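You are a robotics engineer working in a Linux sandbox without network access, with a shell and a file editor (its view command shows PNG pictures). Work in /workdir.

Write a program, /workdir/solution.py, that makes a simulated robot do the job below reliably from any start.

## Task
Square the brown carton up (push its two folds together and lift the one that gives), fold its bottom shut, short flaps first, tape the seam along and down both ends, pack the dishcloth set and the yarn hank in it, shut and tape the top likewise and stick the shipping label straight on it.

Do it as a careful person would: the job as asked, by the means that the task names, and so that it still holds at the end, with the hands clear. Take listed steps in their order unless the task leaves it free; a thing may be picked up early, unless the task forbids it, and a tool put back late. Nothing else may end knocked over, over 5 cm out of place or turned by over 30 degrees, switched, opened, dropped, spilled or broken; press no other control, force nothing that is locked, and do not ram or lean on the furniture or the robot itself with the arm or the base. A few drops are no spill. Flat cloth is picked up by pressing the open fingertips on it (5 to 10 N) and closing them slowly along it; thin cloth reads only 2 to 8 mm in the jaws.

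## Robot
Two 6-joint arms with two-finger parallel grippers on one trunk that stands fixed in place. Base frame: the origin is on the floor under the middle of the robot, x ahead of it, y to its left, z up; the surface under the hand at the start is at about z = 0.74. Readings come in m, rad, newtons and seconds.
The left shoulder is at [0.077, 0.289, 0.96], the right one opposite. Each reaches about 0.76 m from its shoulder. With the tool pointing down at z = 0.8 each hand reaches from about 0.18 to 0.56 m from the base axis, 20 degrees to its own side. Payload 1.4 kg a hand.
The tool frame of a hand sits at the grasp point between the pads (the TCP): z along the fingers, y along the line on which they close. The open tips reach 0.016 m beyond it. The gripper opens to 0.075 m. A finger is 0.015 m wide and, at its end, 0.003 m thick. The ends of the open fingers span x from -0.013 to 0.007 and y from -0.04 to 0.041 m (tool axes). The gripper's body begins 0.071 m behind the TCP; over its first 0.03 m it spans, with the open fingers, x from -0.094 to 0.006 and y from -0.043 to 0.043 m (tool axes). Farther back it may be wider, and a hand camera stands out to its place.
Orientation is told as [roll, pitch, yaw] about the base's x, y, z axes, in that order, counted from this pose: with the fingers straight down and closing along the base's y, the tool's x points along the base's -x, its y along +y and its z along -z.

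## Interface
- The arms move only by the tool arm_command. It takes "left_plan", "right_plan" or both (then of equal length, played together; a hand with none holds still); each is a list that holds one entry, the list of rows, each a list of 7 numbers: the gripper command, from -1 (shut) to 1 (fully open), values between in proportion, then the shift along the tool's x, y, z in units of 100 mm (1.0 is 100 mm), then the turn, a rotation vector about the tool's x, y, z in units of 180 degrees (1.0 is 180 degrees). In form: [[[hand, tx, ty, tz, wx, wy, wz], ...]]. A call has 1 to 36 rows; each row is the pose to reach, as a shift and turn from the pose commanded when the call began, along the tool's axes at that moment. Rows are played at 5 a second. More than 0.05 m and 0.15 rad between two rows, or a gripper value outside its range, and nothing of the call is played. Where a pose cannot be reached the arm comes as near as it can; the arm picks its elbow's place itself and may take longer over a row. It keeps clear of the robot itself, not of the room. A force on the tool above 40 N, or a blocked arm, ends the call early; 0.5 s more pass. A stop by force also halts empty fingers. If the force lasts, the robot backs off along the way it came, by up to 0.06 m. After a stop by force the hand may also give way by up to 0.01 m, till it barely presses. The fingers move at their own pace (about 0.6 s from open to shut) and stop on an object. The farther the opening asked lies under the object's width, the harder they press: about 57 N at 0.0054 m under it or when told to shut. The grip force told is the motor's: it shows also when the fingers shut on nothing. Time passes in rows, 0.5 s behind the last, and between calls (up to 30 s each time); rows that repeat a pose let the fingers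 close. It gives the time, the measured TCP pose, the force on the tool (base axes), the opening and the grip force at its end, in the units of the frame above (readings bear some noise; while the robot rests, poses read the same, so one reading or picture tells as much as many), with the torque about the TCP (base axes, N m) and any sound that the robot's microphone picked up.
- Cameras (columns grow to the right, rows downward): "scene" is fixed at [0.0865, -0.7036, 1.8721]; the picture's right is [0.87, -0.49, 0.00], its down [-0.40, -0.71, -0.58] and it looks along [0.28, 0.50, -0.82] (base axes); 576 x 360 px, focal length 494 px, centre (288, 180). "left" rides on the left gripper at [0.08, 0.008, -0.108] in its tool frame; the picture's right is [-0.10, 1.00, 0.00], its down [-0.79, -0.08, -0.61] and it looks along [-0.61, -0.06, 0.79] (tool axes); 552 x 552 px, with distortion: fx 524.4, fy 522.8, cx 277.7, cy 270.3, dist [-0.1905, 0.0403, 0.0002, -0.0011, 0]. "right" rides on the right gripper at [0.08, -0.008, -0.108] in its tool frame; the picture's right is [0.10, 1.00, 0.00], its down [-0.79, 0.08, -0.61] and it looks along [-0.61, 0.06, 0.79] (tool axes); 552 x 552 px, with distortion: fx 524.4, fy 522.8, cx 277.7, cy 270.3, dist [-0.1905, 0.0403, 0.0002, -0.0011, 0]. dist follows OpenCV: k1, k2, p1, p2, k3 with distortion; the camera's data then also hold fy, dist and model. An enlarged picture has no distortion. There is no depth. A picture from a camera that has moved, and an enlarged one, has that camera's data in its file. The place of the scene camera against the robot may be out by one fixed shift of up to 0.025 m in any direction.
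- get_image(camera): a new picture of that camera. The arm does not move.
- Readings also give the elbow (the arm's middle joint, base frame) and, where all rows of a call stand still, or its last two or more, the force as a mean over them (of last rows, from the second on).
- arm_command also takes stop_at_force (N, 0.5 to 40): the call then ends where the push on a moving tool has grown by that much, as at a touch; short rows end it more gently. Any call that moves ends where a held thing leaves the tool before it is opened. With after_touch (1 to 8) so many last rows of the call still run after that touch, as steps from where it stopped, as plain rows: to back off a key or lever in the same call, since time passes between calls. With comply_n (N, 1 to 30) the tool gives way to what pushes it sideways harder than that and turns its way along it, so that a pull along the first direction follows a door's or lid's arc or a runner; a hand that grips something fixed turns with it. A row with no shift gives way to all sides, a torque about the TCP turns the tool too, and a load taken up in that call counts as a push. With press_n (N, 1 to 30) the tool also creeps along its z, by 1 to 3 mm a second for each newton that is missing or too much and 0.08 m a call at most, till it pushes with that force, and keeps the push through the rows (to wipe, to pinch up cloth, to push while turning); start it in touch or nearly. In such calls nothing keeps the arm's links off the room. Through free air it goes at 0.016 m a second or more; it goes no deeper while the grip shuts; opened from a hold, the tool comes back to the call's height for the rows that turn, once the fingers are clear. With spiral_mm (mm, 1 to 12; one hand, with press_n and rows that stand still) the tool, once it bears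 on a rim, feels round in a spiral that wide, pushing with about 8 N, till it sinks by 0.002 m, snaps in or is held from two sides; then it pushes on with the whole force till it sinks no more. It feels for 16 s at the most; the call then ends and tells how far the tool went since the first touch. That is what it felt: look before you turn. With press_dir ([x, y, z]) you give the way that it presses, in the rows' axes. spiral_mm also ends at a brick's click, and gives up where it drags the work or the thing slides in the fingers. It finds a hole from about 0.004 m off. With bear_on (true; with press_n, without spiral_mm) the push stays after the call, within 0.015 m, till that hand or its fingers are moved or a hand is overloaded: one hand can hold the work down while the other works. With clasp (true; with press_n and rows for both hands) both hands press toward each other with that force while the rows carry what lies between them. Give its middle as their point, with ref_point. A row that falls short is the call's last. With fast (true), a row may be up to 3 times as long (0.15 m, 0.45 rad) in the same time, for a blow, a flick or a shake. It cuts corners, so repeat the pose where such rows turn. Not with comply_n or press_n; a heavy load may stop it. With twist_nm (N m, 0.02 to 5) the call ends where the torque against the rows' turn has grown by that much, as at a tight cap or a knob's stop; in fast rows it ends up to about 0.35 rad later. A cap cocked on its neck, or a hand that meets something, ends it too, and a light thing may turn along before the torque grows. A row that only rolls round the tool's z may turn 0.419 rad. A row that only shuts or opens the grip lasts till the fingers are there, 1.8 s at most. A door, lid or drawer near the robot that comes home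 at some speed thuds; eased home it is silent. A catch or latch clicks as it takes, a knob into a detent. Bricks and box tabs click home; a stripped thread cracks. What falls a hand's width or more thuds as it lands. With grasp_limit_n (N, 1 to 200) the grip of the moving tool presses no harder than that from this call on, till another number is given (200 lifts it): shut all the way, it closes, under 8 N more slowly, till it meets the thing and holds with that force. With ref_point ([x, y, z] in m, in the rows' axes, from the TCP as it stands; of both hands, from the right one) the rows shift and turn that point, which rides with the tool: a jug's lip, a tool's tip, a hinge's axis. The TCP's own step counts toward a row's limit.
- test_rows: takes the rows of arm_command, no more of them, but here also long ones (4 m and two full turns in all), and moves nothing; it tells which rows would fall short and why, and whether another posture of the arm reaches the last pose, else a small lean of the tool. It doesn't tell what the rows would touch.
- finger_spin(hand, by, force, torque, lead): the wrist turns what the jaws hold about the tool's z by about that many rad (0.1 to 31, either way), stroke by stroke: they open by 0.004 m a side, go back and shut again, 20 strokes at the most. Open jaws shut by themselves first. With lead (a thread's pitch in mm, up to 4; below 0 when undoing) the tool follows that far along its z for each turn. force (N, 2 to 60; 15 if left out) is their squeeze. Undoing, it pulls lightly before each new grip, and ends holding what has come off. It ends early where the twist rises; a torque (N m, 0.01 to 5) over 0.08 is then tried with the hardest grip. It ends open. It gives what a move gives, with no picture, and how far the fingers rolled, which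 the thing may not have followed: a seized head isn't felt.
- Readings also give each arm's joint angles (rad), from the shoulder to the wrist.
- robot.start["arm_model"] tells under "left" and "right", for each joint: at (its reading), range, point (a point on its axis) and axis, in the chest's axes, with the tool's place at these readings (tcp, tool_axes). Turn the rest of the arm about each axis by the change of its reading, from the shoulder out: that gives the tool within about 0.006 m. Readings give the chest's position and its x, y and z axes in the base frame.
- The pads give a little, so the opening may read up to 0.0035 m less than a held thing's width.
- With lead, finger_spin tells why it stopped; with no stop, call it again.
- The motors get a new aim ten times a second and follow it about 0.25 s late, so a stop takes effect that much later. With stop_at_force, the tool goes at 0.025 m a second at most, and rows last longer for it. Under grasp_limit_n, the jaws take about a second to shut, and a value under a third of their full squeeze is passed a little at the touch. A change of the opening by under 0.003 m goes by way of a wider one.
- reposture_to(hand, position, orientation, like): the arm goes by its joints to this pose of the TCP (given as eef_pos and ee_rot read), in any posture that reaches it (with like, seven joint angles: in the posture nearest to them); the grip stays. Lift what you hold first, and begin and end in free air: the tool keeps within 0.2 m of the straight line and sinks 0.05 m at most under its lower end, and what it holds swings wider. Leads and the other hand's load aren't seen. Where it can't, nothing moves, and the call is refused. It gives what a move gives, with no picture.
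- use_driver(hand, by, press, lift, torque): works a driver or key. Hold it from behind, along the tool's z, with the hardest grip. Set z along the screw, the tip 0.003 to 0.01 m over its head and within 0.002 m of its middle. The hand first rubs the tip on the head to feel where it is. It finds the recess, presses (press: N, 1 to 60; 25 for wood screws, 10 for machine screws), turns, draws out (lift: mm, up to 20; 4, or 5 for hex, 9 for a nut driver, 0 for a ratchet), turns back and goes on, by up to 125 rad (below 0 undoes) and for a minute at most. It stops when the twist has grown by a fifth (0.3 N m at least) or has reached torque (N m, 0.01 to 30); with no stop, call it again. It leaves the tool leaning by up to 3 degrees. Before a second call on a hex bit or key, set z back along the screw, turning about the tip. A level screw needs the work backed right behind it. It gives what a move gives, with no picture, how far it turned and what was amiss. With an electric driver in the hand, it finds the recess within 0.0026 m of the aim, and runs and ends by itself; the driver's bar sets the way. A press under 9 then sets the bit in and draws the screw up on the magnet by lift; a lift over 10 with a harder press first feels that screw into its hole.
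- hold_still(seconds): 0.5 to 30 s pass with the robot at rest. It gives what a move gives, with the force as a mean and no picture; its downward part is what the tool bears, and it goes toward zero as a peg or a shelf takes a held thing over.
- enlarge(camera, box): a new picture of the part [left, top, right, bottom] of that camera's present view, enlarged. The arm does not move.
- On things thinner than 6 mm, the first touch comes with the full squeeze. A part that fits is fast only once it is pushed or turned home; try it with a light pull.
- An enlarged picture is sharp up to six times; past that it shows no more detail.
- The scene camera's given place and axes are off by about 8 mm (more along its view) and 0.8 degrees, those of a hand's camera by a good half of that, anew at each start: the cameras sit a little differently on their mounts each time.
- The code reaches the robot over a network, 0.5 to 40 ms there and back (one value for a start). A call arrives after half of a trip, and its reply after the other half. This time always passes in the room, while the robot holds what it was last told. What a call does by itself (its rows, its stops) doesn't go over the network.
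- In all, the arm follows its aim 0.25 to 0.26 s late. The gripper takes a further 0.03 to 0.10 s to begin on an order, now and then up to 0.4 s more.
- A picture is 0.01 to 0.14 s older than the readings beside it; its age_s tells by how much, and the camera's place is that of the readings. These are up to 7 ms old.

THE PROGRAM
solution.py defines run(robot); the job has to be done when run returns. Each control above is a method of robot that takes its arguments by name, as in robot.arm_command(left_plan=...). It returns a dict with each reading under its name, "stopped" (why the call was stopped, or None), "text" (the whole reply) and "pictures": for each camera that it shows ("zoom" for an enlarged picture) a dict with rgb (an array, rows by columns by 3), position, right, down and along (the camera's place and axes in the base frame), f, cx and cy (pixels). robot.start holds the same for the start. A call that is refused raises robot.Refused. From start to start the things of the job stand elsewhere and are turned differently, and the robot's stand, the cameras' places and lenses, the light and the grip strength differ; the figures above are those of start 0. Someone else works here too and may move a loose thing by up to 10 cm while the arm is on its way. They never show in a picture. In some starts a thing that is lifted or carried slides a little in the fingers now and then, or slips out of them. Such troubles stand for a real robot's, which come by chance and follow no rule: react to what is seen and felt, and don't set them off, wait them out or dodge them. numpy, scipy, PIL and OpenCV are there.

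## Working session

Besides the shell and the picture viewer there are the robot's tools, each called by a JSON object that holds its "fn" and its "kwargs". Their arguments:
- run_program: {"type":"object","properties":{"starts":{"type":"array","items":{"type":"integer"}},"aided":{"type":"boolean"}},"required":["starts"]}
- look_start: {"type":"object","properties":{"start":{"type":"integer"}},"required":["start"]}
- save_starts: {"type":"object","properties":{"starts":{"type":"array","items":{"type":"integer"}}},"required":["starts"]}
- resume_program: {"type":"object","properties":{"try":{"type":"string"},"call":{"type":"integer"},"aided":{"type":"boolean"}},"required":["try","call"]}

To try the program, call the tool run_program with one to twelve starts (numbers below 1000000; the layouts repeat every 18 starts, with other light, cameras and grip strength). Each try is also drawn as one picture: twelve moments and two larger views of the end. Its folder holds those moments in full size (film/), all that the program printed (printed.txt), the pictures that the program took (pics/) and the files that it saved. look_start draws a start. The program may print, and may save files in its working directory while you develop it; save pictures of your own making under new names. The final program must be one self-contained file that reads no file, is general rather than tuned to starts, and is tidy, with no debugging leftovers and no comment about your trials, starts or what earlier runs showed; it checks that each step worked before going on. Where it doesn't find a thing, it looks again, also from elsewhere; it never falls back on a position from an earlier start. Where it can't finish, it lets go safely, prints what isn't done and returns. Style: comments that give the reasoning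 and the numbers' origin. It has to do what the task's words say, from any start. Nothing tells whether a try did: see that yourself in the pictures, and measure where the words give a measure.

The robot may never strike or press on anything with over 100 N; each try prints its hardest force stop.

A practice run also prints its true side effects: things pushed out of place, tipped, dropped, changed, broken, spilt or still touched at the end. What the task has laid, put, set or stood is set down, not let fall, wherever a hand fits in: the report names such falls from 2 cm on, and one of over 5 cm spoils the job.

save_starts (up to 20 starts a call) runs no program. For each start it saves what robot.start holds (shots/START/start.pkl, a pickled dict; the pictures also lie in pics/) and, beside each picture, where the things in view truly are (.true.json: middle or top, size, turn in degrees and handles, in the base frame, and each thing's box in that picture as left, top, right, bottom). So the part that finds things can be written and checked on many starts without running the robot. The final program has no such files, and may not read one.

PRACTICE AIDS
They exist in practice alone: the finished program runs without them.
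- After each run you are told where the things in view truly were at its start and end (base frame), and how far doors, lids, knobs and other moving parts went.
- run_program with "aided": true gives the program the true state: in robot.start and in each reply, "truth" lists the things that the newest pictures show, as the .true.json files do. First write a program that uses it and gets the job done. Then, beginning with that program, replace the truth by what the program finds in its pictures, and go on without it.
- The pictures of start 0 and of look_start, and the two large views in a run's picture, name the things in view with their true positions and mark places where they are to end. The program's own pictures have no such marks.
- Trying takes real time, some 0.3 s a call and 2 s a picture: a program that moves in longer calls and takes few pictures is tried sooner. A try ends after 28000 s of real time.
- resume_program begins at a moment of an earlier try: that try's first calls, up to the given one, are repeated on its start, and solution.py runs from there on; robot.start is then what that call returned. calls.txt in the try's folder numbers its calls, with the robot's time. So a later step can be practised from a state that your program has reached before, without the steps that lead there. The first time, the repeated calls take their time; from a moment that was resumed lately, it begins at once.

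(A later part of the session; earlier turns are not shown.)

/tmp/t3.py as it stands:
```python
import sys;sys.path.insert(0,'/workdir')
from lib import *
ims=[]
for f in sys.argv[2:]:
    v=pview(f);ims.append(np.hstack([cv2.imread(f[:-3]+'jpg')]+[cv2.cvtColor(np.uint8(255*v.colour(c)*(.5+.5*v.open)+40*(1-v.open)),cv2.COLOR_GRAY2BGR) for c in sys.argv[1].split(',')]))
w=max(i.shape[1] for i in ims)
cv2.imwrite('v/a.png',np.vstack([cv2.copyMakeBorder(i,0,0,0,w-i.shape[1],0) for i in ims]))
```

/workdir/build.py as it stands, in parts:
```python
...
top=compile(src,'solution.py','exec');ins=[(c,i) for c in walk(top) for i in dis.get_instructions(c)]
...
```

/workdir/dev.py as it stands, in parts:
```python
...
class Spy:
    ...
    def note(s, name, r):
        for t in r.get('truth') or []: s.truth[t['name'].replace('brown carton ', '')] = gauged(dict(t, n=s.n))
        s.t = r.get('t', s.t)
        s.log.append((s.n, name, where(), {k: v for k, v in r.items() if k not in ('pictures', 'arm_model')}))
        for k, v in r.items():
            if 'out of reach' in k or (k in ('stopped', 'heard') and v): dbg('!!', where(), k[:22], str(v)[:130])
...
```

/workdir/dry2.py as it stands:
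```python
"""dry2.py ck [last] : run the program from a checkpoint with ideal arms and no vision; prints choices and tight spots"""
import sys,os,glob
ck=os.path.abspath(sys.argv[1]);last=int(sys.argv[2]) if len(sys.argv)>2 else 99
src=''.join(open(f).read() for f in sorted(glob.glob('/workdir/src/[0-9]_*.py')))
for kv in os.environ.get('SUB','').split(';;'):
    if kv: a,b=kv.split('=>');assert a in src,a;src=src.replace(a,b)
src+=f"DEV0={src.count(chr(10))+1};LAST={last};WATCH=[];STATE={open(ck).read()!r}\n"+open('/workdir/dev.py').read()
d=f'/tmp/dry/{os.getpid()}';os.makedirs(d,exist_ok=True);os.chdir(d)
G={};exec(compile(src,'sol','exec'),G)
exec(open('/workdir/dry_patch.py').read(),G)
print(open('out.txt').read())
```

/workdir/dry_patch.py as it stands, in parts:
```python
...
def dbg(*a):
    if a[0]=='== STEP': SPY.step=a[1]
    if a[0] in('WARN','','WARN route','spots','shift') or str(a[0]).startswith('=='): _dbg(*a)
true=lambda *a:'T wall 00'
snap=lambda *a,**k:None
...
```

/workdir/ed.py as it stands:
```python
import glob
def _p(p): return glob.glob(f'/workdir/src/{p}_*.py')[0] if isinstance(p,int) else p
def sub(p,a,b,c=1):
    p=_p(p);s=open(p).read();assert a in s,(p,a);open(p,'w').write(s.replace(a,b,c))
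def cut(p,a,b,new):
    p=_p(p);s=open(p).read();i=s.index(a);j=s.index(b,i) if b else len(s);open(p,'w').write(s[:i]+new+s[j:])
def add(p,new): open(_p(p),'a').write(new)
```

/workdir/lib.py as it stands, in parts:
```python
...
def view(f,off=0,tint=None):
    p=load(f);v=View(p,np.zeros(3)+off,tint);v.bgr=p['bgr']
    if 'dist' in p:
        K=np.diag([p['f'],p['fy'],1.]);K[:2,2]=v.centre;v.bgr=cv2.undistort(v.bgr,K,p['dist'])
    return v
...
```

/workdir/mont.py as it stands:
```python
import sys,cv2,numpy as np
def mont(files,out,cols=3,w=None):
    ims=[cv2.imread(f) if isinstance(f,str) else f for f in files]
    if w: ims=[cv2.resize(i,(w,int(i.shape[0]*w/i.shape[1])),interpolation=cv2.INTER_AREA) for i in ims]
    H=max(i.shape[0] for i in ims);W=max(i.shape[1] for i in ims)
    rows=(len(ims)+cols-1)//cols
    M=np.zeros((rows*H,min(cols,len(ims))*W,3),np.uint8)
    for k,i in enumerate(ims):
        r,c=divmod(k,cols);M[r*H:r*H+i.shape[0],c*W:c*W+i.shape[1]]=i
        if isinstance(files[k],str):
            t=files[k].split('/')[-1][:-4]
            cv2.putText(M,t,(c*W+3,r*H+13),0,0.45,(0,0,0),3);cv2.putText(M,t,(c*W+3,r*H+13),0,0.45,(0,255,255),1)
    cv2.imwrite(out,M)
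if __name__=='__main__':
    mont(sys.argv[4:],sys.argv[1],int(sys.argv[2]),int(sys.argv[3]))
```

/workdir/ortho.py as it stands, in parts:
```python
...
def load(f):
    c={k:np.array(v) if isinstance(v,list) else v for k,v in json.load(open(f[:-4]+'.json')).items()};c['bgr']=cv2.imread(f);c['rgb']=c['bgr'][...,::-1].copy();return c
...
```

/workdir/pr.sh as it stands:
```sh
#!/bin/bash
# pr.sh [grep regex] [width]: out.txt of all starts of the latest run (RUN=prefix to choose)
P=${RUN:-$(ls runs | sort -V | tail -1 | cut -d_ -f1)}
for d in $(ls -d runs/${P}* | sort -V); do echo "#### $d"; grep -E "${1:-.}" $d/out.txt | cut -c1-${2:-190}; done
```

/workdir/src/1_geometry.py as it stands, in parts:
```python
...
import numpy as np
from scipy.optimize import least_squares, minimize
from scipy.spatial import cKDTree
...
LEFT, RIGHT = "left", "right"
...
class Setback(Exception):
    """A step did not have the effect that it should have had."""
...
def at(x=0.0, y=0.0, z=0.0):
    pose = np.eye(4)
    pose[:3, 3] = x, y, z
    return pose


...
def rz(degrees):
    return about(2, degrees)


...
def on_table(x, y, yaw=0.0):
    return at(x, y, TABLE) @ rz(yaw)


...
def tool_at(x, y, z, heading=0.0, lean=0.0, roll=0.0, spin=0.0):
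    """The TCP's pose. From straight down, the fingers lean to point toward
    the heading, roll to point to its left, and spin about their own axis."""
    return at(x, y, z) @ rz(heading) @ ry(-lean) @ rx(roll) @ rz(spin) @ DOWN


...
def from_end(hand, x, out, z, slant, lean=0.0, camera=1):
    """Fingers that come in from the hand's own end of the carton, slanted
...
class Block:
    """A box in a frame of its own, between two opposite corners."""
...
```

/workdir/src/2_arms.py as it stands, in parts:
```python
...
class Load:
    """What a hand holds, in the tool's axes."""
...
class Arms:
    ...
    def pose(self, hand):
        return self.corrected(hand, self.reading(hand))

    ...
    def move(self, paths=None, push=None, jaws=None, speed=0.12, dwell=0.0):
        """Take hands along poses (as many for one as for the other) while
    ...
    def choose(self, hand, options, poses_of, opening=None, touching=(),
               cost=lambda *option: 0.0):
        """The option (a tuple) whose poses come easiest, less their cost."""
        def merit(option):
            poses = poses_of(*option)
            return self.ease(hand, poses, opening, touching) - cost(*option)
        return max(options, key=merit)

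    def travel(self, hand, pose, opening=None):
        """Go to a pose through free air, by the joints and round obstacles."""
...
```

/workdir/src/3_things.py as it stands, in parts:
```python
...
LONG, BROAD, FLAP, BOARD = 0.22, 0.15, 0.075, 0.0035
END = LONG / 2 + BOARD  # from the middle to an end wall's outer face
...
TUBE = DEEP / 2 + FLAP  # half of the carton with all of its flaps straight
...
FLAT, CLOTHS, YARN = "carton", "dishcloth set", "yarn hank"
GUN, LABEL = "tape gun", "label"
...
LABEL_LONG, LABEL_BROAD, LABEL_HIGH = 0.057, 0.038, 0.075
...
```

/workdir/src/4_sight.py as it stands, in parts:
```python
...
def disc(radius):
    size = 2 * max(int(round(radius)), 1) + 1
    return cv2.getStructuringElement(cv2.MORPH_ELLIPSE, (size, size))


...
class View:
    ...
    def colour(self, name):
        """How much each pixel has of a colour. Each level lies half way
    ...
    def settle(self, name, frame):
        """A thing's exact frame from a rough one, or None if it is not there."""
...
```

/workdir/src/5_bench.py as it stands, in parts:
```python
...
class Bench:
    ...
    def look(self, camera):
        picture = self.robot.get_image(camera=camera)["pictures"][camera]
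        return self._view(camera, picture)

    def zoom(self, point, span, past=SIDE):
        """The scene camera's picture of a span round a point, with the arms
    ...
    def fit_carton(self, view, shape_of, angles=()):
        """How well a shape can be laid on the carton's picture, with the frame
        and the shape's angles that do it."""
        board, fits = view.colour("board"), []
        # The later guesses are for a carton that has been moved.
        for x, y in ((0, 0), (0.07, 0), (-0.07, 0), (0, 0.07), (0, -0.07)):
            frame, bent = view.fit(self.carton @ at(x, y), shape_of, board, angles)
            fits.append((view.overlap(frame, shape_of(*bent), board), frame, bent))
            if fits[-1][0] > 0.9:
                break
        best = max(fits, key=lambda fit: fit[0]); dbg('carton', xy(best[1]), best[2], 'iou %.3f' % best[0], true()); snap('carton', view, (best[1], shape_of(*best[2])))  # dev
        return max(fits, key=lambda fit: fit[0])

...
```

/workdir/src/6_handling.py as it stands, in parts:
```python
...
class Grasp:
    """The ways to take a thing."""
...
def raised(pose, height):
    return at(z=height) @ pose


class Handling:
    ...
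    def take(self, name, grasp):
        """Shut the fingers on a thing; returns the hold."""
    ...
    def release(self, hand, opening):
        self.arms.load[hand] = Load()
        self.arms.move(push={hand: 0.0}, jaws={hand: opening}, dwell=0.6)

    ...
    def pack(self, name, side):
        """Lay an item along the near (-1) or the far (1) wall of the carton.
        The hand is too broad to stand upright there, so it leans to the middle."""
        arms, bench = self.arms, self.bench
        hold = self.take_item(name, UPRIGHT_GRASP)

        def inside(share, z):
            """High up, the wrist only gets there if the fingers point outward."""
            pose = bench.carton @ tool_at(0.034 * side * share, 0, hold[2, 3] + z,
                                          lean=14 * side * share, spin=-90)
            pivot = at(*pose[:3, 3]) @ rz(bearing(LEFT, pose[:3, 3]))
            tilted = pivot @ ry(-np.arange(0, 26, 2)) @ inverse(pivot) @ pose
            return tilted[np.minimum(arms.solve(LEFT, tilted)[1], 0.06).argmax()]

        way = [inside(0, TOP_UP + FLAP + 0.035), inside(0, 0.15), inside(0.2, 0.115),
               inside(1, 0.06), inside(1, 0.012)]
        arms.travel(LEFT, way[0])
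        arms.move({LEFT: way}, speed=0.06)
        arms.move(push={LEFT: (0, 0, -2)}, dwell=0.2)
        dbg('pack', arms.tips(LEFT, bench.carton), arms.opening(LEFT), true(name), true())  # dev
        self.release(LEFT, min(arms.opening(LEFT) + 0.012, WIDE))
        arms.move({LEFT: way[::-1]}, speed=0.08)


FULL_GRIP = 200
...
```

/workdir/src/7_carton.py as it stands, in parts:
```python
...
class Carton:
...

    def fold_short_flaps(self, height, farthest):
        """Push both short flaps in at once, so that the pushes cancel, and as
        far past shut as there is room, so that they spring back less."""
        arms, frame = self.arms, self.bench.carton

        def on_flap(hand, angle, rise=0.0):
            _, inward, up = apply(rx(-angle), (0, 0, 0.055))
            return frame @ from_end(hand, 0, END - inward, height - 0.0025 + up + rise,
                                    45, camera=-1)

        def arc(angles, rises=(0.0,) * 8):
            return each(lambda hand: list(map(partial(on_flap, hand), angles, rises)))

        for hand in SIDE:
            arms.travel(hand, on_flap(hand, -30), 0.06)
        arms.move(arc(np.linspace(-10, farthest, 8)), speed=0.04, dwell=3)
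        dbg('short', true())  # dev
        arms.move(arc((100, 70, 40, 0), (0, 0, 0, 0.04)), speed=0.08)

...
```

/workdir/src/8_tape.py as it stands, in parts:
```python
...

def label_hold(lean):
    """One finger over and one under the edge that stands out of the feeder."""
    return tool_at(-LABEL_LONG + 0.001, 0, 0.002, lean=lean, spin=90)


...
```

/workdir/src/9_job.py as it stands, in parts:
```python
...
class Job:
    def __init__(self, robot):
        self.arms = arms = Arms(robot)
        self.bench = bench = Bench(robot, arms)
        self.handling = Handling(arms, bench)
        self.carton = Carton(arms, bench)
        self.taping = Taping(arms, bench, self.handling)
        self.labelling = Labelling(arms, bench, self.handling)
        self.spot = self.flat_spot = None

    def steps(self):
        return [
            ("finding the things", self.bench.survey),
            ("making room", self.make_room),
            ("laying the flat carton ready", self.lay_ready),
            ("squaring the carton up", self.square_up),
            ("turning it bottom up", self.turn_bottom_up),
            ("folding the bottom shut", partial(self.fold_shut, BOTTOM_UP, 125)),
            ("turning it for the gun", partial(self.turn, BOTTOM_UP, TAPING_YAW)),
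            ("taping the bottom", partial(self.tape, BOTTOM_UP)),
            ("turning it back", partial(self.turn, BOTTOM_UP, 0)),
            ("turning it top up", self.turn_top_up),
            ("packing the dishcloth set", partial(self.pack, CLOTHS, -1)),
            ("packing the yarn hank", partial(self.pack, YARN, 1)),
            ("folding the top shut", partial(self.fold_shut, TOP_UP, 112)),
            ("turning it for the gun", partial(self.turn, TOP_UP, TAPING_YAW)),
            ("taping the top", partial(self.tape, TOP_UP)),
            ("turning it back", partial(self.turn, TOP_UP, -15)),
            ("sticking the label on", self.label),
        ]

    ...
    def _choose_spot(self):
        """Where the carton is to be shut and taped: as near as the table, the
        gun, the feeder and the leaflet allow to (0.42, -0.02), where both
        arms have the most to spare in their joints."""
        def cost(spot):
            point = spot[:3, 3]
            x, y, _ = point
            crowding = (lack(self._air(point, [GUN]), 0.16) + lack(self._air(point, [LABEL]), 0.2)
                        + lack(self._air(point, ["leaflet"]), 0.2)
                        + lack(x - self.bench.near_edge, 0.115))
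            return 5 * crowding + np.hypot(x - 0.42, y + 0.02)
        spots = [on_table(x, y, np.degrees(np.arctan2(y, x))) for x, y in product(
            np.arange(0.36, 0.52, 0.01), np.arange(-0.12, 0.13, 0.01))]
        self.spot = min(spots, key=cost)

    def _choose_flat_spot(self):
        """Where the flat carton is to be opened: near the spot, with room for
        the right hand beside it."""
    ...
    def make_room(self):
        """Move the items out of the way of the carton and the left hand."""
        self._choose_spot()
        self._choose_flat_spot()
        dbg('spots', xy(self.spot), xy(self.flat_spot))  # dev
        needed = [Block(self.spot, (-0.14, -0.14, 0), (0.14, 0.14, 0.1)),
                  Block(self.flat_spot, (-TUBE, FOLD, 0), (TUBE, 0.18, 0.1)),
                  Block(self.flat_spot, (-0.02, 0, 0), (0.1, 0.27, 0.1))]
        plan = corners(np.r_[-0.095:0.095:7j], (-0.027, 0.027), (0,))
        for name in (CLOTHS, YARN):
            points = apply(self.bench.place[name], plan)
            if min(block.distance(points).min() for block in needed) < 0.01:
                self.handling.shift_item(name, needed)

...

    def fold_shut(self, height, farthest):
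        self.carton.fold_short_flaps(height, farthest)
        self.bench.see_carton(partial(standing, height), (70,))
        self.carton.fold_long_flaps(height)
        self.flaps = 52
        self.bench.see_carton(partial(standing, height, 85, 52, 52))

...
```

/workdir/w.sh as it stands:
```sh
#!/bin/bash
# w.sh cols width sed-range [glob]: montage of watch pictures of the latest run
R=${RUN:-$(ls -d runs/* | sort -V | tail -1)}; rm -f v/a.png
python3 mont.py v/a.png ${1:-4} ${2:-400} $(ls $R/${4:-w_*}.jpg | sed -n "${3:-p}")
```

{"fn": "resume_program", "kwargs": {"try": "059_start0", "call": 307, "aided": true}}

```text
start 0: the program ran to its end; ended at 769 s after 27 calls; force stops 0; side effects: none; picture: runs/060_start0/film.png
truly, at the start (base frame, m): brown carton middle [0.488, -0.075, 0.742], turned -70.0 degrees; dishcloth set middle [0.402, 0.171, 0.765], turned -100.0 degrees; brown carton inside top [0.446, -0.09, 0.818], turned -70.0 degrees; yarn hank middle [0.6, 0.201, 0.766], turned -78.0 degrees; shipping label middle [0.603, -0.386, 0.815], turned -78.0 degrees; brown carton front bottom flap middle [0.404, -0.104, 0.742], turned to 0.0 degrees (shut 90.0, open 0.0); brown carton back bottom flap middle [0.454, -0.246, 0.751], turned to 0.0 degrees (shut 90.0, open 0.0); brown carton left bottom flap middle [0.396, -0.07, 0.748], turned to 0.0 degrees (shut 90.0, open 0.0); brown carton back wall middle [0.538, -0.216, 0.751], turned to 178.0 degrees (shut 90.0, open 0.0); brown carton left wall middle [0.476, -0.042, 0.748], turned to 2.0 degrees (shut 90.0, open 0.0); brown carton front top flap middle [0.571, -0.045, 0.742], turned to 0.0 degrees (shut 90.0, open 0.0); brown carton left top flap middle [0.556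, -0.013, 0.748], turned to 0.0 degrees (shut 90.0, open 0.0); brown carton back top flap middle [0.622, -0.186, 0.751], turned to 0.0 degrees (shut 90.0, open 0.0); label feeder middle [0.629, -0.38, 0.777], turned -78.0 degrees; red tape gun middle [0.419, -0.508, 0.769], turned -74.0 degrees
truly, at the end (base frame, m): brown carton middle [0.483, 0.05, 0.792], turned -90.0 degrees; dishcloth set middle [0.368, 0.051, 0.772], turned 91.0 degrees; yarn hank middle [0.453, 0.049, 0.773], turned 90.0 degrees; shipping label middle [0.603, -0.386, 0.815], turned -78.0 degrees; brown carton left top flap middle [0.407, 0.162, 0.877], turned to 1.4 degrees (shut 90.0, open 0.0); brown carton back top flap middle [0.33, 0.051, 0.881], turned to 0.1 degrees (shut 90.0, open 0.0); brown carton front top flap middle [0.484, 0.05, 0.881], turned to -1.4 degrees (shut 90.0, open 0.0); brown carton left wall middle [0.407, 0.162, 0.792], turned to 90.0 degrees (shut 90.0, open 0.0); brown carton back wall middle [0.33, 0.051, 0.792], turned to 90.0 degrees (shut 90.0, open 0.0); brown carton right top flap middle [0.407, -0.061, 0.877], turned to 0.9 degrees (shut 90.0, open 0.0); brown carton left bottom flap middle [0.406, 0.124, 0.745], turned to 89.8 degrees (shut 90.0, open 0.0); red tape gun middle [0.408, -0.512, 0.769], turned -88.0 degrees; brown carton right wall middle [0.406, -0.061, 0.792], turned to 90.0 degrees (shut 90.0, open 0.0); brown carton front bottom flap middle [0.445, 0.051, 0.742], turned to 90.1 degrees (shut 90.0, open 0.0)
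truly, parts that move: brown carton front bottom flap turns from 90 (shut) to 0 (open) degrees: 0 at the start, 0 to 90.2 on the way, 90.1 at the end; brown carton back bottom flap turns from 90 (shut) to 0 (open) degrees: 0 at the start, 0 to 90.2 on the way, 90 at the end; brown carton left bottom flap turns from 90 (shut) to 0 (open) degrees: 0 at the start, 0 to 89.9 on the way, 89.8 at the end; brown carton back wall turns from 90 (shut) to 0 (open) degrees: 178 at the start, 90 to 178 on the way, 90 at the end; brown carton left wall turns from 90 (shut) to 0 (open) degrees: 2 at the start, 2 to 90 on the way, 90 at the end; brown carton front top flap turns from 90 (shut) to 0 (open) degrees: 0 at the start, -5 to 1.1 on the way, -1.4 at the end; brown carton left top flap turns from 90 (shut) to 0 (open) degrees: 0 at the start, 0 to 3.7 on the way, 1.4 at the end; brown carton back top flap turns from 90 (shut) to 0 (open) degrees: 0 at the start, -0.1 to 1.5 on the way, 0.1 at the end
```

```bash
cd /workdir && ./pr.sh . 150 | grep -v choose | tail -32; ./w.sh 4 400
```

```text
#### runs/060_start0
[307] == STEP 10 packing the dishcloth set t 683.3 cpu 1
[309] find dishcloth set hand (0.307, 0.367, -90.0) ('T', [0.301, 0.369, 0.765], 91.1, 0, '')
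[311] take dishcloth set 0.0542 [-0.004 -0.002 -0.001] (0.307, 0.367, -90.0) ('T', [0.298, 0.37, 0.765], 91.1, 0, '')
[315] pack [-0.034 -0.007  0.032] 0.0542 ('T', [0.373, 0.051, 0.782], 91.1, 12, '') T mid(.404,.049,.795,1.0) fw[.481,.05,.792]-89 t88 wall 90 b[-,90,
[319] carton (0.403, 0.05, 0.0) [] iou 0.871 T mid(.399,.048,.792,.5) fw[.476,.049,.792]-90 t90 wall 90 b[90,90,90,90] t[2,1,-1,0]
[320] == STEP 11 packing the yarn hank t 715.4 cpu 3
[323] find yarn hank hand (0.598, 0.194, 101.7) ('T', [0.593, 0.2, 0.766], -77.9, 0, '')
[325] take yarn hank 0.0518 [-0.005 -0.002 -0.007] (0.598, 0.194, 101.7) ('T', [0.587, 0.199, 0.766], -76.9, 1, '')
[330] pack [ 0.04  -0.006  0.034] 0.0518 ('T', [0.438, 0.047, 0.784], 90.1, 16, '') T mid(.399,.048,.792,.5) fw[.476,.049,.792]-90 t90 wall 90 b[90,90
[334] carton (0.404, 0.05, -0.3) [] iou 0.829 T mid(.4,.048,.792,.0) fw[.477,.048,.792]-90 t90 wall 90 b[90,90,90,90] t[1,1,-1,0]
[334] == FAILED Setback('the carton does not look as it should') T mid(.4,.048,.792,.0) fw[.477,.048,.792]-90 t90 wall 90 b[90,90,90,90] t[1,1,-1,0] ls: cannot access 'runs/060_start0/w_*.jpg': No such file or directory
Traceback (most recent call last):
  File "/workdir/mont.py", line 15, in <module>
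    mont(sys.argv[4:],sys.argv[1],int(sys.argv[2]),int(sys.argv[3]))
    ~~~~^^^^^^^^^^^^^^^^^^^^^^^^^^^^^^^^^^^^^^^^^^^^^^^^^^^^^^^^^^^^
  File "/workdir/mont.py", line 5, in mont
    H=max(i.shape[0] for i in ims);W=max(i.shape[1] for i in ims)
ValueError: max() iterable argument is empty
```

View /workdir/v/a.png

```text
The path /workdir/v/a.png does not exist. Please provide a valid path.
```

```bash
cd /workdir && python3 /tmp/t3.py board runs/060_start0/dbg_319_carton.pkl runs/060_start0/dbg_334_carton.pkl; ls runs/060_start0 runs/060_start0/film
```

```text
runs/060_start0:
calls.txt
ck11
dbg_309_find_dish.jpg
dbg_309_find_dish.pkl
dbg_319_carton.jpg
dbg_319_carton.pkl
dbg_323_find_yarn.jpg
dbg_323_find_yarn.pkl
dbg_334_carton.jpg
dbg_334_carton.pkl
film
film.png
log.pkl
out.txt
pics
printed.txt
solution.py

runs/060_start0/film:
00_603s.png
01_603s.png
02_635s.png
03_635s.png
04_670s.png
05_670s.png
06_706s.png
07_706s.png
08_750s.png
09_750s.png
10_769s.png
11_769s.png
```

View /workdir/v/a.png

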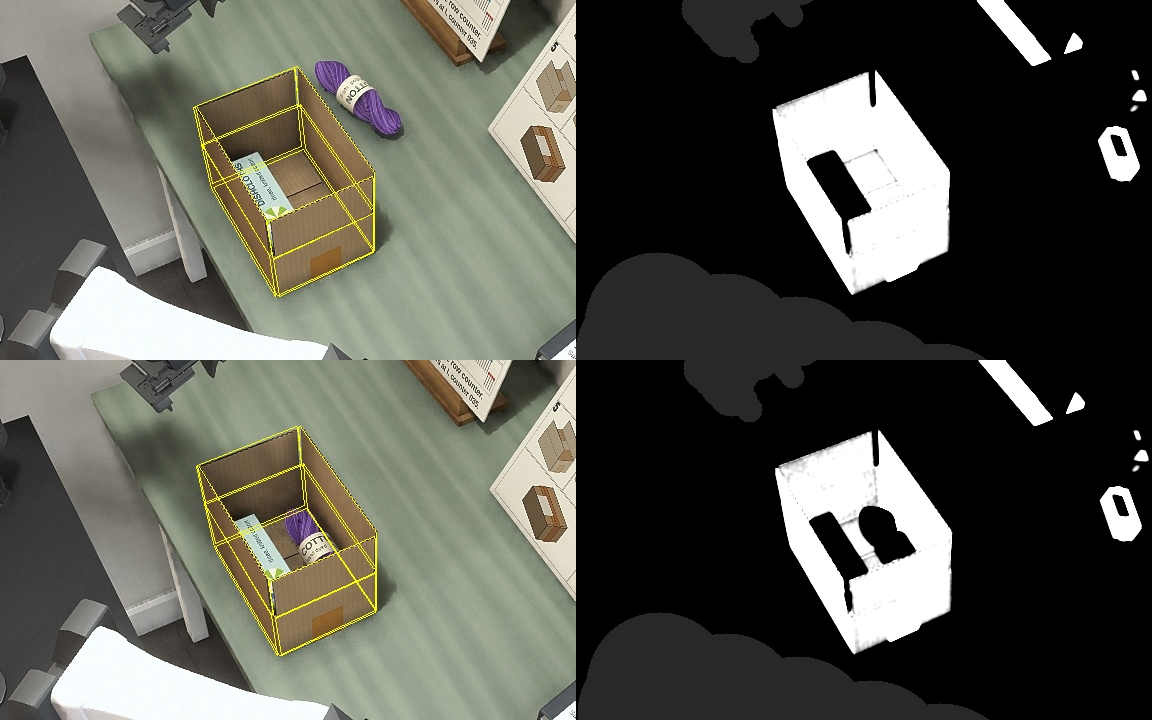

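```bash
cd /workdir && cat > /tmp/e.py <<'EOF'
from ed import *
sub(1,'from scipy.optimize import','from scipy.ndimage import binary_fill_holes\nfrom scipy.optimize import')
sub(5,'''        board, fits = view.colour("board"), []
''','''        board, fits = view.colour("board"), []
        # What is packed in it leaves holes in its colour.
        solid = cv2.morphologyEx(np.uint8(board > 0.5), cv2.MORPH_CLOSE, disc(3))
        board = np.maximum(board, binary_fill_holes(solid) > solid)
''')
sub(6,'''        arms.move({LEFT: way[::-1]}, speed=0.08)
''','''        arms.move({LEFT: way[:0:-1]}, speed=0.08)
        flip = 90 if hold[0, 0] > 0 else -90
        seen = bench.look(LEFT).settle(name, bench.carton @ at(0.04 * side, 0, 2 * BOARD) @ rz(flip))
        arms.move({LEFT: way[0]})
        if seen is None:
            raise Setback(f"the {name} does not lie in the carton")
''')
sub(7,'def fold_short_flaps(self, height, farthest):','def fold_short_flaps(self, height):')
sub(7,'np.linspace(-10, farthest, 8)','np.linspace(-10, 119, 8)')
sub(9,'BOTTOM_UP, 125)','BOTTOM_UP)');sub(9,'TOP_UP, 112)','TOP_UP)');sub(9,'height, farthest)','height)',2)
sub(9,'TOP_UP, -15)','TOP_UP, 0)')
sub(9,'''        self.spot = min(spots, key=cost)
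''','''        self.spot = min(spots, key=cost)
        # To reach into it from above, the left arm needs it a little nearer.
        self.open_spot = on_table(self.spot[0, 3] - 0.02, max(self.spot[1, 3], 0.05))
''')
sub(9,'self.spot = self.flat_spot = None','self.spot = self.open_spot = self.flat_spot = None')
sub(9,'''        needed = [Block(self.spot, (-0.14, -0.14, 0), (0.14, 0.14, 0.1)),
''','''        needed = [Block(self.spot, (-0.14, -0.14, 0), (0.14, 0.14, 0.1)),
                  Block(self.open_spot, (-TUBE, -END, 0), (TUBE, 0.16, 0.1)),
''')
cut(8,'def label_hold(lean):',None,'''def label_hold(spin, lean=62):
    """One finger over and one under the edge that stands out of the feeder."""
    return tool_at(-LABEL_LONG + 0.001, 0, 0.002, lean=lean, spin=spin)


class Labelling:
    def __init__(self, arms, bench, handling):
        self.arms, self.bench, self.handling = arms, bench, handling

    def stick(self, top):
        """As the leaflet shows it: lengthwise, on one half of the top."""
        arms, bench, place = self.arms, self.bench, top @ at(-0.026) @ rz(90)

        def pressing(y, rise=0.0):
            return top @ from_end(LEFT, -0.026, y, rise, 25, camera=-1)

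        def in_feeder(spin, x=0.0, rise=0.0):
            return bench.place[LABEL] @ at(x, 0, LABEL_HIGH + rise) @ label_hold(spin)

        def laying(spin, x=0.0, rise=0.0):
            return place @ at(x, 0, rise) @ label_hold(spin, 58)

        spin, = arms.choose(RIGHT, [(90,), (-90,)], lambda spin: [
            in_feeder(spin, -0.035), in_feeder(spin), laying(spin, 0, 0.018), laying(spin, -0.09, 0.05)],
            0.03, (LABEL, FLAT, "arm"))
        self.handling.take(LABEL, Grasp([(0, at(z=LABEL_HIGH) @ label_hold(spin))], 0.06, 0.03,
                                        (-1, 0.004), FULL_GRIP, back=0.035))
        bench.note(LABEL, bench.place[LABEL])  # the feeder stays
        arms.move({RIGHT: in_feeder(spin, -0.02, 0.07)}, speed=0.05)
        bench.look(RIGHT); bench.zoom(bench.place[LABEL][:3, 3] + (0, 0, .07), .3); dbg('peeled', true(LABEL))  # dev
        arms.load[RIGHT] = Load([(0, 0, 0.065, 0.05)])
        arms.travel(RIGHT, laying(spin, 0, 0.1))
        arms.load[RIGHT] = Load()
        snap('held', bench.look(RIGHT)); bench.zoom(top[:3, 3], .3); dbg('over', true(LABEL), arms.pose(RIGHT)[:3, 3])  # dev
        arms.travel(LEFT, pressing(0.1, 0.09), 0.04)
        arms.move({RIGHT: laying(spin, 0, 0.018)}, speed=0.03)
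        bench.look(RIGHT); bench.zoom(top[:3, 3], .3); dbg('laid', true(LABEL))  # dev
        arms.move({LEFT: [pressing(0.03, 0.03), pressing(0.03)]},
                  {LEFT: [(0, 0, 0), (0, 0, -6)]}, speed=0.05, dwell=0.6)
        self.handling.release(RIGHT, 0.015)
        arms.move({RIGHT: [laying(spin, -0.045, 0.033), laying(spin, -0.09, 0.05)]}, speed=0.04)
        bench.look(RIGHT); bench.zoom(top[:3, 3], .3); dbg('left', true(LABEL))  # dev
        for y in (0.0, -0.04, 0.04):
            arms.move({LEFT: [arms.aim[LEFT], raised(arms.aim[LEFT], 0.025), pressing(y, 0.025)]})
            arms.move({LEFT: pressing(y)}, {LEFT: (0, 0, -8)}, speed=0.05, dwell=0.6)
        arms.move({LEFT: [arms.aim[LEFT], raised(arms.aim[LEFT], 0.06)]})


''')
EOF
PYTHONPATH=. python3 /tmp/e.py; python3 build.py 16 runs/060_start0/ck11; python3 dry2.py runs/060_start0/ck11 16 | cut -c1-170 | tail -50
```

```text
[320] == STEP 11 packing the yarn hank t 0 cpu 1
[320]  choose _best_hold:1274 l [0.0, (0.0, 0.0, 180.0)] spare 0.12 gap 0.025 robot 0.0s
[320]  choose _best_hold:1274 l [0.0, (0.0, 0.0, 180.0)] spare 0.12 gap 0.025 robot 0.0s
[334] == STEP 12 folding the top shut t 38.4 cpu 13
[364] == STEP 13 turning it for the gun t 118.4 cpu 18
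[364]  choose carry:1578 l [40.0, -12.0, -1.0] spare 0.42 gap 0.030 robot 0.5s
[364]  choose carry:1578 r [30.0, 54.0, 1.0] spare 0.21 gap 0.027 robot 0.4s
[375] == STEP 14 taping the top t 156.1 cpu 24
[379]  choose _best_hold:1274 r [0.233, (0.036, 0.0, -7.0)] spare 0.31 gap 0.028 tape gun 0.0s
[404] == STEP 15 turning it back t 235.2 cpu 28
[404]  choose carry:1578 l [40.0, -12.0, -1.0] spare 0.42 gap 0.030 robot 0.7s
[404]  choose carry:1578 r [30.0, 48.0, 1.0] spare 0.28 gap 0.027 robot 0.6s
[414] == STEP 16 sticking the label on t 268.6 cpu 37
[414]  choose stick:1811 r [-90.0] spare 0.52 gap 0.010 tape gun 0.0s
[414]  choose _best_hold:1274 r [0.0, (-0.056, 0.0, 90.0)] spare 0.74 gap 0.010 tape gun 0.0s
[418] WARN route label:1988>stick:1820>travel:512 right label -0.0022 ends -0.0085 17 1.0309
[433] == DONE t 317.3 T wall 00
[433] TIGHT 14 lay:1777>roll:1763 right spare 0.68  gap 0.003 arm
[433] TIGHT 14 lay:1778>roll:1763 right spare 0.66  gap -0.003 robot
[433] TIGHT 14 lay:1780>roll:1763 right spare 0.50  gap -0.003 robot
[433] TIGHT 14 lay:1782>roll:1763 right spare 0.53  gap 0.001 robot
[433] TIGHT 14 lay:1783>roll:1763 right spare 0.64  gap -0.008 robot
[433] TIGHT 14 put_gun_back:1726>travel:513 right spare 0.31  gap 0.004 robot
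[433] TIGHT 16 label:1988>stick:1817 right spare 0.81  gap -0.001 label
[433] TIGHT 16 stick:1820>travel:513 right spare 0.51  gap -0.002 label
```

{"fn": "resume_program", "kwargs": {"try": "060_start0", "call": 320, "aided": true}}

```text
start 0: the program ran to its end; ended at 1074 s after 145 calls; force stops 0; side effects: none; picture: runs/061_start0/film.png
truly, at the start (base frame, m): brown carton middle [0.488, -0.075, 0.742], turned -70.0 degrees; dishcloth set middle [0.402, 0.171, 0.765], turned -100.0 degrees; brown carton inside top [0.446, -0.09, 0.818], turned -70.0 degrees; yarn hank middle [0.6, 0.201, 0.766], turned -78.0 degrees; shipping label middle [0.603, -0.386, 0.815], turned -78.0 degrees; brown carton front bottom flap middle [0.404, -0.104, 0.742], turned to 0.0 degrees (shut 90.0, open 0.0); brown carton back bottom flap middle [0.454, -0.246, 0.751], turned to 0.0 degrees (shut 90.0, open 0.0); brown carton left bottom flap middle [0.396, -0.07, 0.748], turned to 0.0 degrees (shut 90.0, open 0.0); brown carton back wall middle [0.538, -0.216, 0.751], turned to 178.0 degrees (shut 90.0, open 0.0); brown carton left wall middle [0.476, -0.042, 0.748], turned to 2.0 degrees (shut 90.0, open 0.0); brown carton front top flap middle [0.571, -0.045, 0.742], turned to 0.0 degrees (shut 90.0, open 0.0); brown carton left top flap middle [0.556, -0.013, 0.748], turned to 0.0 degrees (shut 90.0, open 0.0); brown carton back top flap middle [0.622, -0.186, 0.751], turned to 0.0 degrees (shut 90.0, open 0.0); label feeder middle [0.629, -0.38, 0.777], turned -78.0 degrees; red tape gun middle [0.419, -0.508, 0.769], turned -74.0 degrees
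truly, at the end (base frame, m): brown carton middle [0.496, -0.022, 0.792], turned -94.0 degrees; dishcloth set middle [0.382, -0.014, 0.772], turned 85.0 degrees; yarn hank middle [0.468, -0.021, 0.773], turned 86.0 degrees; shipping label middle [0.394, -0.011, 0.845], turned -5.0 degrees; brown carton left top flap middle [0.424, 0.056, 0.839], turned to 89.9 degrees (shut 90.0, open 0.0); brown carton back top flap middle [0.38, -0.015, 0.843], turned to 90.2 degrees (shut 90.0, open 0.0); brown carton left wall middle [0.426, 0.094, 0.792], turned to 89.9 degrees (shut 90.0, open 0.0); brown carton front top flap middle [0.458, -0.02, 0.843], turned to 90.2 degrees (shut 90.0, open 0.0); brown carton back wall middle [0.342, -0.012, 0.792], turned to 90.1 degrees (shut 90.0, open 0.0); brown carton right top flap middle [0.414, -0.091, 0.839], turned to 89.9 degrees (shut 90.0, open 0.0); brown carton left bottom flap middle [0.424, 0.056, 0.745], turned to 89.7 degrees (shut 90.0, open 0.0); brown carton back bottom flap middle [0.38, -0.015, 0.742], turned to 90.0 degrees (shut 90.0, open 0.0); red tape gun middle [0.402, -0.512, 0.769], turned -95.0 degrees; brown carton front bottom flap middle [0.458, -0.02, 0.742], turned to 90.0 degrees (shut 90.0, open 0.0); brown carton right wall middle [0.412, -0.129, 0.792], turned to 89.9 degrees (shut 90.0, open 0.0); brown carton right bottom flap middle [0.414, -0.091, 0.745], turned to 89.7 degrees (shut 90.0, open 0.0)
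truly, parts that move: brown carton front bottom flap turns from 90 (shut) to 0 (open) degrees: 0 at the start, 0 to 90.1 on the way, 90 at the end; brown carton back bottom flap turns from 90 (shut) to 0 (open) degrees: 0 at the start, 0 to 90.1 on the way, 90 at the end; brown carton left bottom flap turns from 90 (shut) to 0 (open) degrees: 0 at the start, 0 to 89.8 on the way, 89.7 at the end; brown carton back wall turns from 90 (shut) to 0 (open) degrees: 178 at the start, 90 to 178 on the way, 90.1 at the end; brown carton left wall turns from 90 (shut) to 0 (open) degrees: 2 at the start, 2 to 90 on the way, 89.9 at the end; brown carton front top flap turns from 90 (shut) to 0 (open) degrees: 0 at the start, -5 to 90.3 on the way, 90.2 at the end; brown carton left top flap turns from 90 (shut) to 0 (open) degrees: 0 at the start, 0 to 115.7 on the way, 89.9 at the end; brown carton back top flap turns from 90 (shut) to 0 (open) degrees: 0 at the start, 0 to 90.3 on the way, 90.2 at the end
```

```bash
cd /workdir && ./pr.sh . 170 | grep -v ' choose' | tail -62
```

```text
#### runs/061_start0
[320] == STEP 11 packing the yarn hank t 715.4 cpu 1
[323] find yarn hank hand (0.598, 0.194, 101.7) ('T', [0.593, 0.2, 0.766], -77.9, 0, '')
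[325] take yarn hank 0.0518 [-0.002 -0.002 -0.002] (0.598, 0.194, 101.7) ('T', [0.589, 0.199, 0.766], -76.9, 0, '')
[330] pack [ 0.04  -0.006  0.034] 0.0518 ('T', [0.44, 0.047, 0.779], 90.1, 17, '') T mid(.399,.048,.792,.5) fw[.476,.049,.792]-90 t90 wall 90 b[90,-,90,90] t[1,1,-1,0]
[333] find yarn hank hand (0.455, 0.043, -91.6) ('T', [0.449, 0.048, 0.773], 90.1, 0, '')
[336] carton (0.404, 0.05, -0.2) [] iou 0.947 T mid(.4,.049,.792,.3) fw[.477,.049,.792]-90 t90 wall 90 b[90,-,90,90] t[1,1,-1,0]
[337] == STEP 12 folding the top shut t 770.0 cpu 12
[341] short T mid(.4,.049,.792,.3) fw[.477,.049,.792]-90 t90 wall 90 b[90,90,90,90] t[116,114,-1,0]
[345] carton (0.404, 0.05, -0.4) [101.063] iou 0.966 T fw[.477,.049,.792]-90 t90 wall 90 b[90,-,90,90] t[66,65,-1,0]
[352] pinch [0.2, -0.5, 5.8] 0.0024 [-0.041 -0.058 -0.009] T mid(.4,.049,.792,.3) fw[.477,.049,.792]-90 t90 wall 90 b[90,90,90,90] t[109,99,4,0]
[357] near 10 5 0.0559 T mid(.398,.048,.792,-0.3) fw[.476,.047,.792]-91 t90 wall 90 b[90,90,90,90] t[89,89,73,10]
[358] near 13 5.0 0.0559 T mid(.398,.048,.792,-0.3) fw[.476,.047,.792]-91 t90 wall 90 b[90,90,90,90] t[89,89,73,13]
[359] near 18 7.0 0.0556 T mid(.398,.048,.792,-0.3) fw[.476,.047,.792]-91 t90 wall 90 b[90,90,90,90] t[89,89,73,18]
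[360] near 26 9.0 0.0553 T mid(.398,.048,.792,-0.3) fw[.476,.047,.792]-91 t90 wall 90 b[90,90,90,90] t[89,89,73,27]
[361] near 39 9.0 0.0554 T mid(.398,.048,.792,-0.3) fw[.476,.047,.792]-91 t90 wall 90 b[90,90,90,90] t[89,89,74,39]
[362] near 54 9.0 0.0556 T mid(.398,.048,.792,-0.3) fw[.476,.047,.792]-91 t90 wall 90 b[90,90,90,90] t[89,89,74,55]
[363] near 72 9.0 0.0557 T mid(.398,.048,.792,-0.5) fw[.476,.046,.792]-91 t90 wall 90 b[90,90,90,90] t[89,89,74,72]
[367] shut [ 0.002 -0.008  0.003] T mid(.398,.047,.792,-0.8) fw[.476,.046,.792]-91 t90 wall 90 b[90,90,90,90] t[90,90,87,90]
[372] carton (0.399, 0.049, -2.7) [] iou 0.957 T mid(.397,.048,.792,-1.0) fw[.474,.046,.792]-91 t90 wall 90 b[90,90,90,90] t[87,87,50,51]
[373] == STEP 13 turning it for the gun t 855.9 cpu 16
[379] clamp 0.2329 [-0.003  0.114  0.061] [ 0.001 -0.118  0.057]
[385] carton (0.412, -0.028, 54.7) [] iou 0.958 T mid(.408,-0.03,.792,54.1) fw[.453,.032,.792]-36 t90 wall 90 b[90,90,90,90] t[87,87,50,50]
[386] == STEP 14 taping the top t 899.6 cpu 21
[388] hold [-0.002  0.069  0.036] T mid(.408,-0.03,.792,54.1) fw[.453,.032,.792]-36 t90 wall 90 b[90,90,90,90] t[87,87,56,56]
[389] hold [-0.001  0.069  0.011] T mid(.408,-0.03,.792,54.1) fw[.453,.032,.792]-36 t90 wall 90 b[90,90,90,90] t[90,90,87,90]
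[390] hold [-0.005  0.069  0.007] T mid(.408,-0.03,.792,54.1) fw[.453,.032,.792]-36 t90 wall 90 b[90,90,90,90] t[90,90,90,90]
[392] find tape gun hand (0.381, -0.426, -87.8) ('T', [0.381, -0.421, 0.769], -87.9, 0, '')
[394] take tape gun 0.0217 [ 0.    -0.    -0.001] (0.381, -0.426, -87.8) ('T', [0.389, -0.42, 0.769], -93.9, 0, '')
[397] !! tape:1970>lay:1769>roll:1763>_run:386 heard rip
[398] roll (-0.1255, -0.062, 0, 5, 0) [-0.001 -0.121 -0.065] [ 0.942 -7.049 -4.9  ]
[399] !! tape:1970>lay:1771>roll:1763>_run:386 heard snap, rip
[400] roll (-0.1015, 0.018000000000000002, 0, 0, 0) [-0.004 -0.098  0.014] [ 1.968 -3.997 -2.3  ]
[401] !! tape:1970>lay:1773>roll:1763>_run:386 heard rip, rip
[402] roll (-0.04, 0.012, 0, 0, -8) [-0.001 -0.051  0.005] [-0.811 -1.798  2.3  ]
[405] !! tape:1970>lay:1776>_run:386 heard rip
[406] !! tape:1970>lay:1777>roll:1763>_run:386 heard rip, rip, rip, rip
[407] !! tape:1970>lay:1777>roll:1763>_run:386 heard rip, rip
[408] roll (0.0785, 0.012, 52, 0, -8) [-0.005  0.076  0.009] [-1.325 -2.284  3.1  ]
[409] !! tape:1970>lay:1778>roll:1763>_run:386 heard rip
[410] roll (0.1255, -0.024, 52, 0, 0) [-0.004  0.126 -0.026] [ 0.697 -0.12  -2.5  ]
[411] !! tape:1970>lay:1780>roll:1763>_run:386 heard rip, snap, rip
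[412] roll (0.1255, -0.062, 52, -5, -1) [-0.007  0.12  -0.064] [ 0.228  3.835 -3.1  ]
[413] !! tape:1970>lay:1782>roll:1763>_run:386 heard snap
[414] roll (0.1295, -0.062, 30, -4, 0) [ 0.002  0.128 -0.058] [ 2.293  5.418 -4.6  ]
[416] roll (0.1505, 0.03, 48, 0, 0) [-0.002  0.151  0.028] [ 0.884  0.135 -4.9  ]
[418] WARN route tape:1971>put_gun_back:1726>travel:512 right robot -0.0019 ends -0.0152 35 1.4254
[424] carton (0.412, -0.028, 54.6) [] iou 0.969 T mid(.408,-0.031,.792,53.9) fw[.454,.031,.792]-36 t90 wall 90 b[90,90,90,90] t[90,90,90,90]
[425] == STEP 15 turning it back t 985.2 cpu 25
[429] clamp 0.2416 [0.006 0.122 0.061] [ 0.001 -0.119  0.059]
[435] carton (0.416, -0.015, -4.3) [] iou 0.963 T fw[.49,-0.025,.792]-94 t90 wall 90 b[90,-,90,90] t[90,90,90,90]
[436] == STEP 16 sticking the label on t 1022.4 cpu 29
[438] find label hand (0.589, -0.383, 12.2) ('T', [0.598, -0.387, 0.815], -77.9, 0, '')
[440] take label 0.0 [ 0.005 -0.002  0.013] (0.589, -0.383, 12.2) ('T', [0.6, -0.386, 0.823], -77.9, 0, '')
[443] peeled ('T', [0.564, -0.394, 0.85], -78.9, 40, '')
[446] over ('T', [0.389, -0.026, 0.899], -4.9, 44, '') [ 0.385 -0.071  0.943]
[450] laid ('T', [0.388, -0.011, 0.855], -4.9, 1, '')
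[455] left ('T', [0.388, -0.014, 0.846], -4.9, 0, '')
[465] carton (0.415, -0.015, -4.3) [] iou 0.963 T mid(.413,-0.02,.792,-3.6) fw[.49,-0.024,.792]-94 t90 wall 90 b[90,90,90,90] t[90,90,90,90]
[465] == DONE t 1074.1 T mid(.413,-0.02,.792,-3.6) fw[.49,-0.024,.792]-94 t90 wall 90 b[90,90,90,90] t[90,90,90,90]
```

```bash
cd /workdir && ls runs/061_start0/pics | grep -v json | tail -22 | tr '\n' ' '; rm -f v/a.png; python3 mont.py v/a.png 3 520 $(ls runs/061_start0/pics/*.png | tail -12)
```

```text
443_zoom.png 451_right.png 457_zoom.png 459_zoom.png 461_zoom.png 467_zoom.png 469_zoom.png 471_zoom.png 473_zoom.png 476_zoom.png 484_zoom.png 496_zoom.png 499_right.png 503_right.png 504_zoom.png 506_right.png 507_zoom.png 510_right.png 511_zoom.png 515_right.png 516_zoom.png 526_zoom.png 
```

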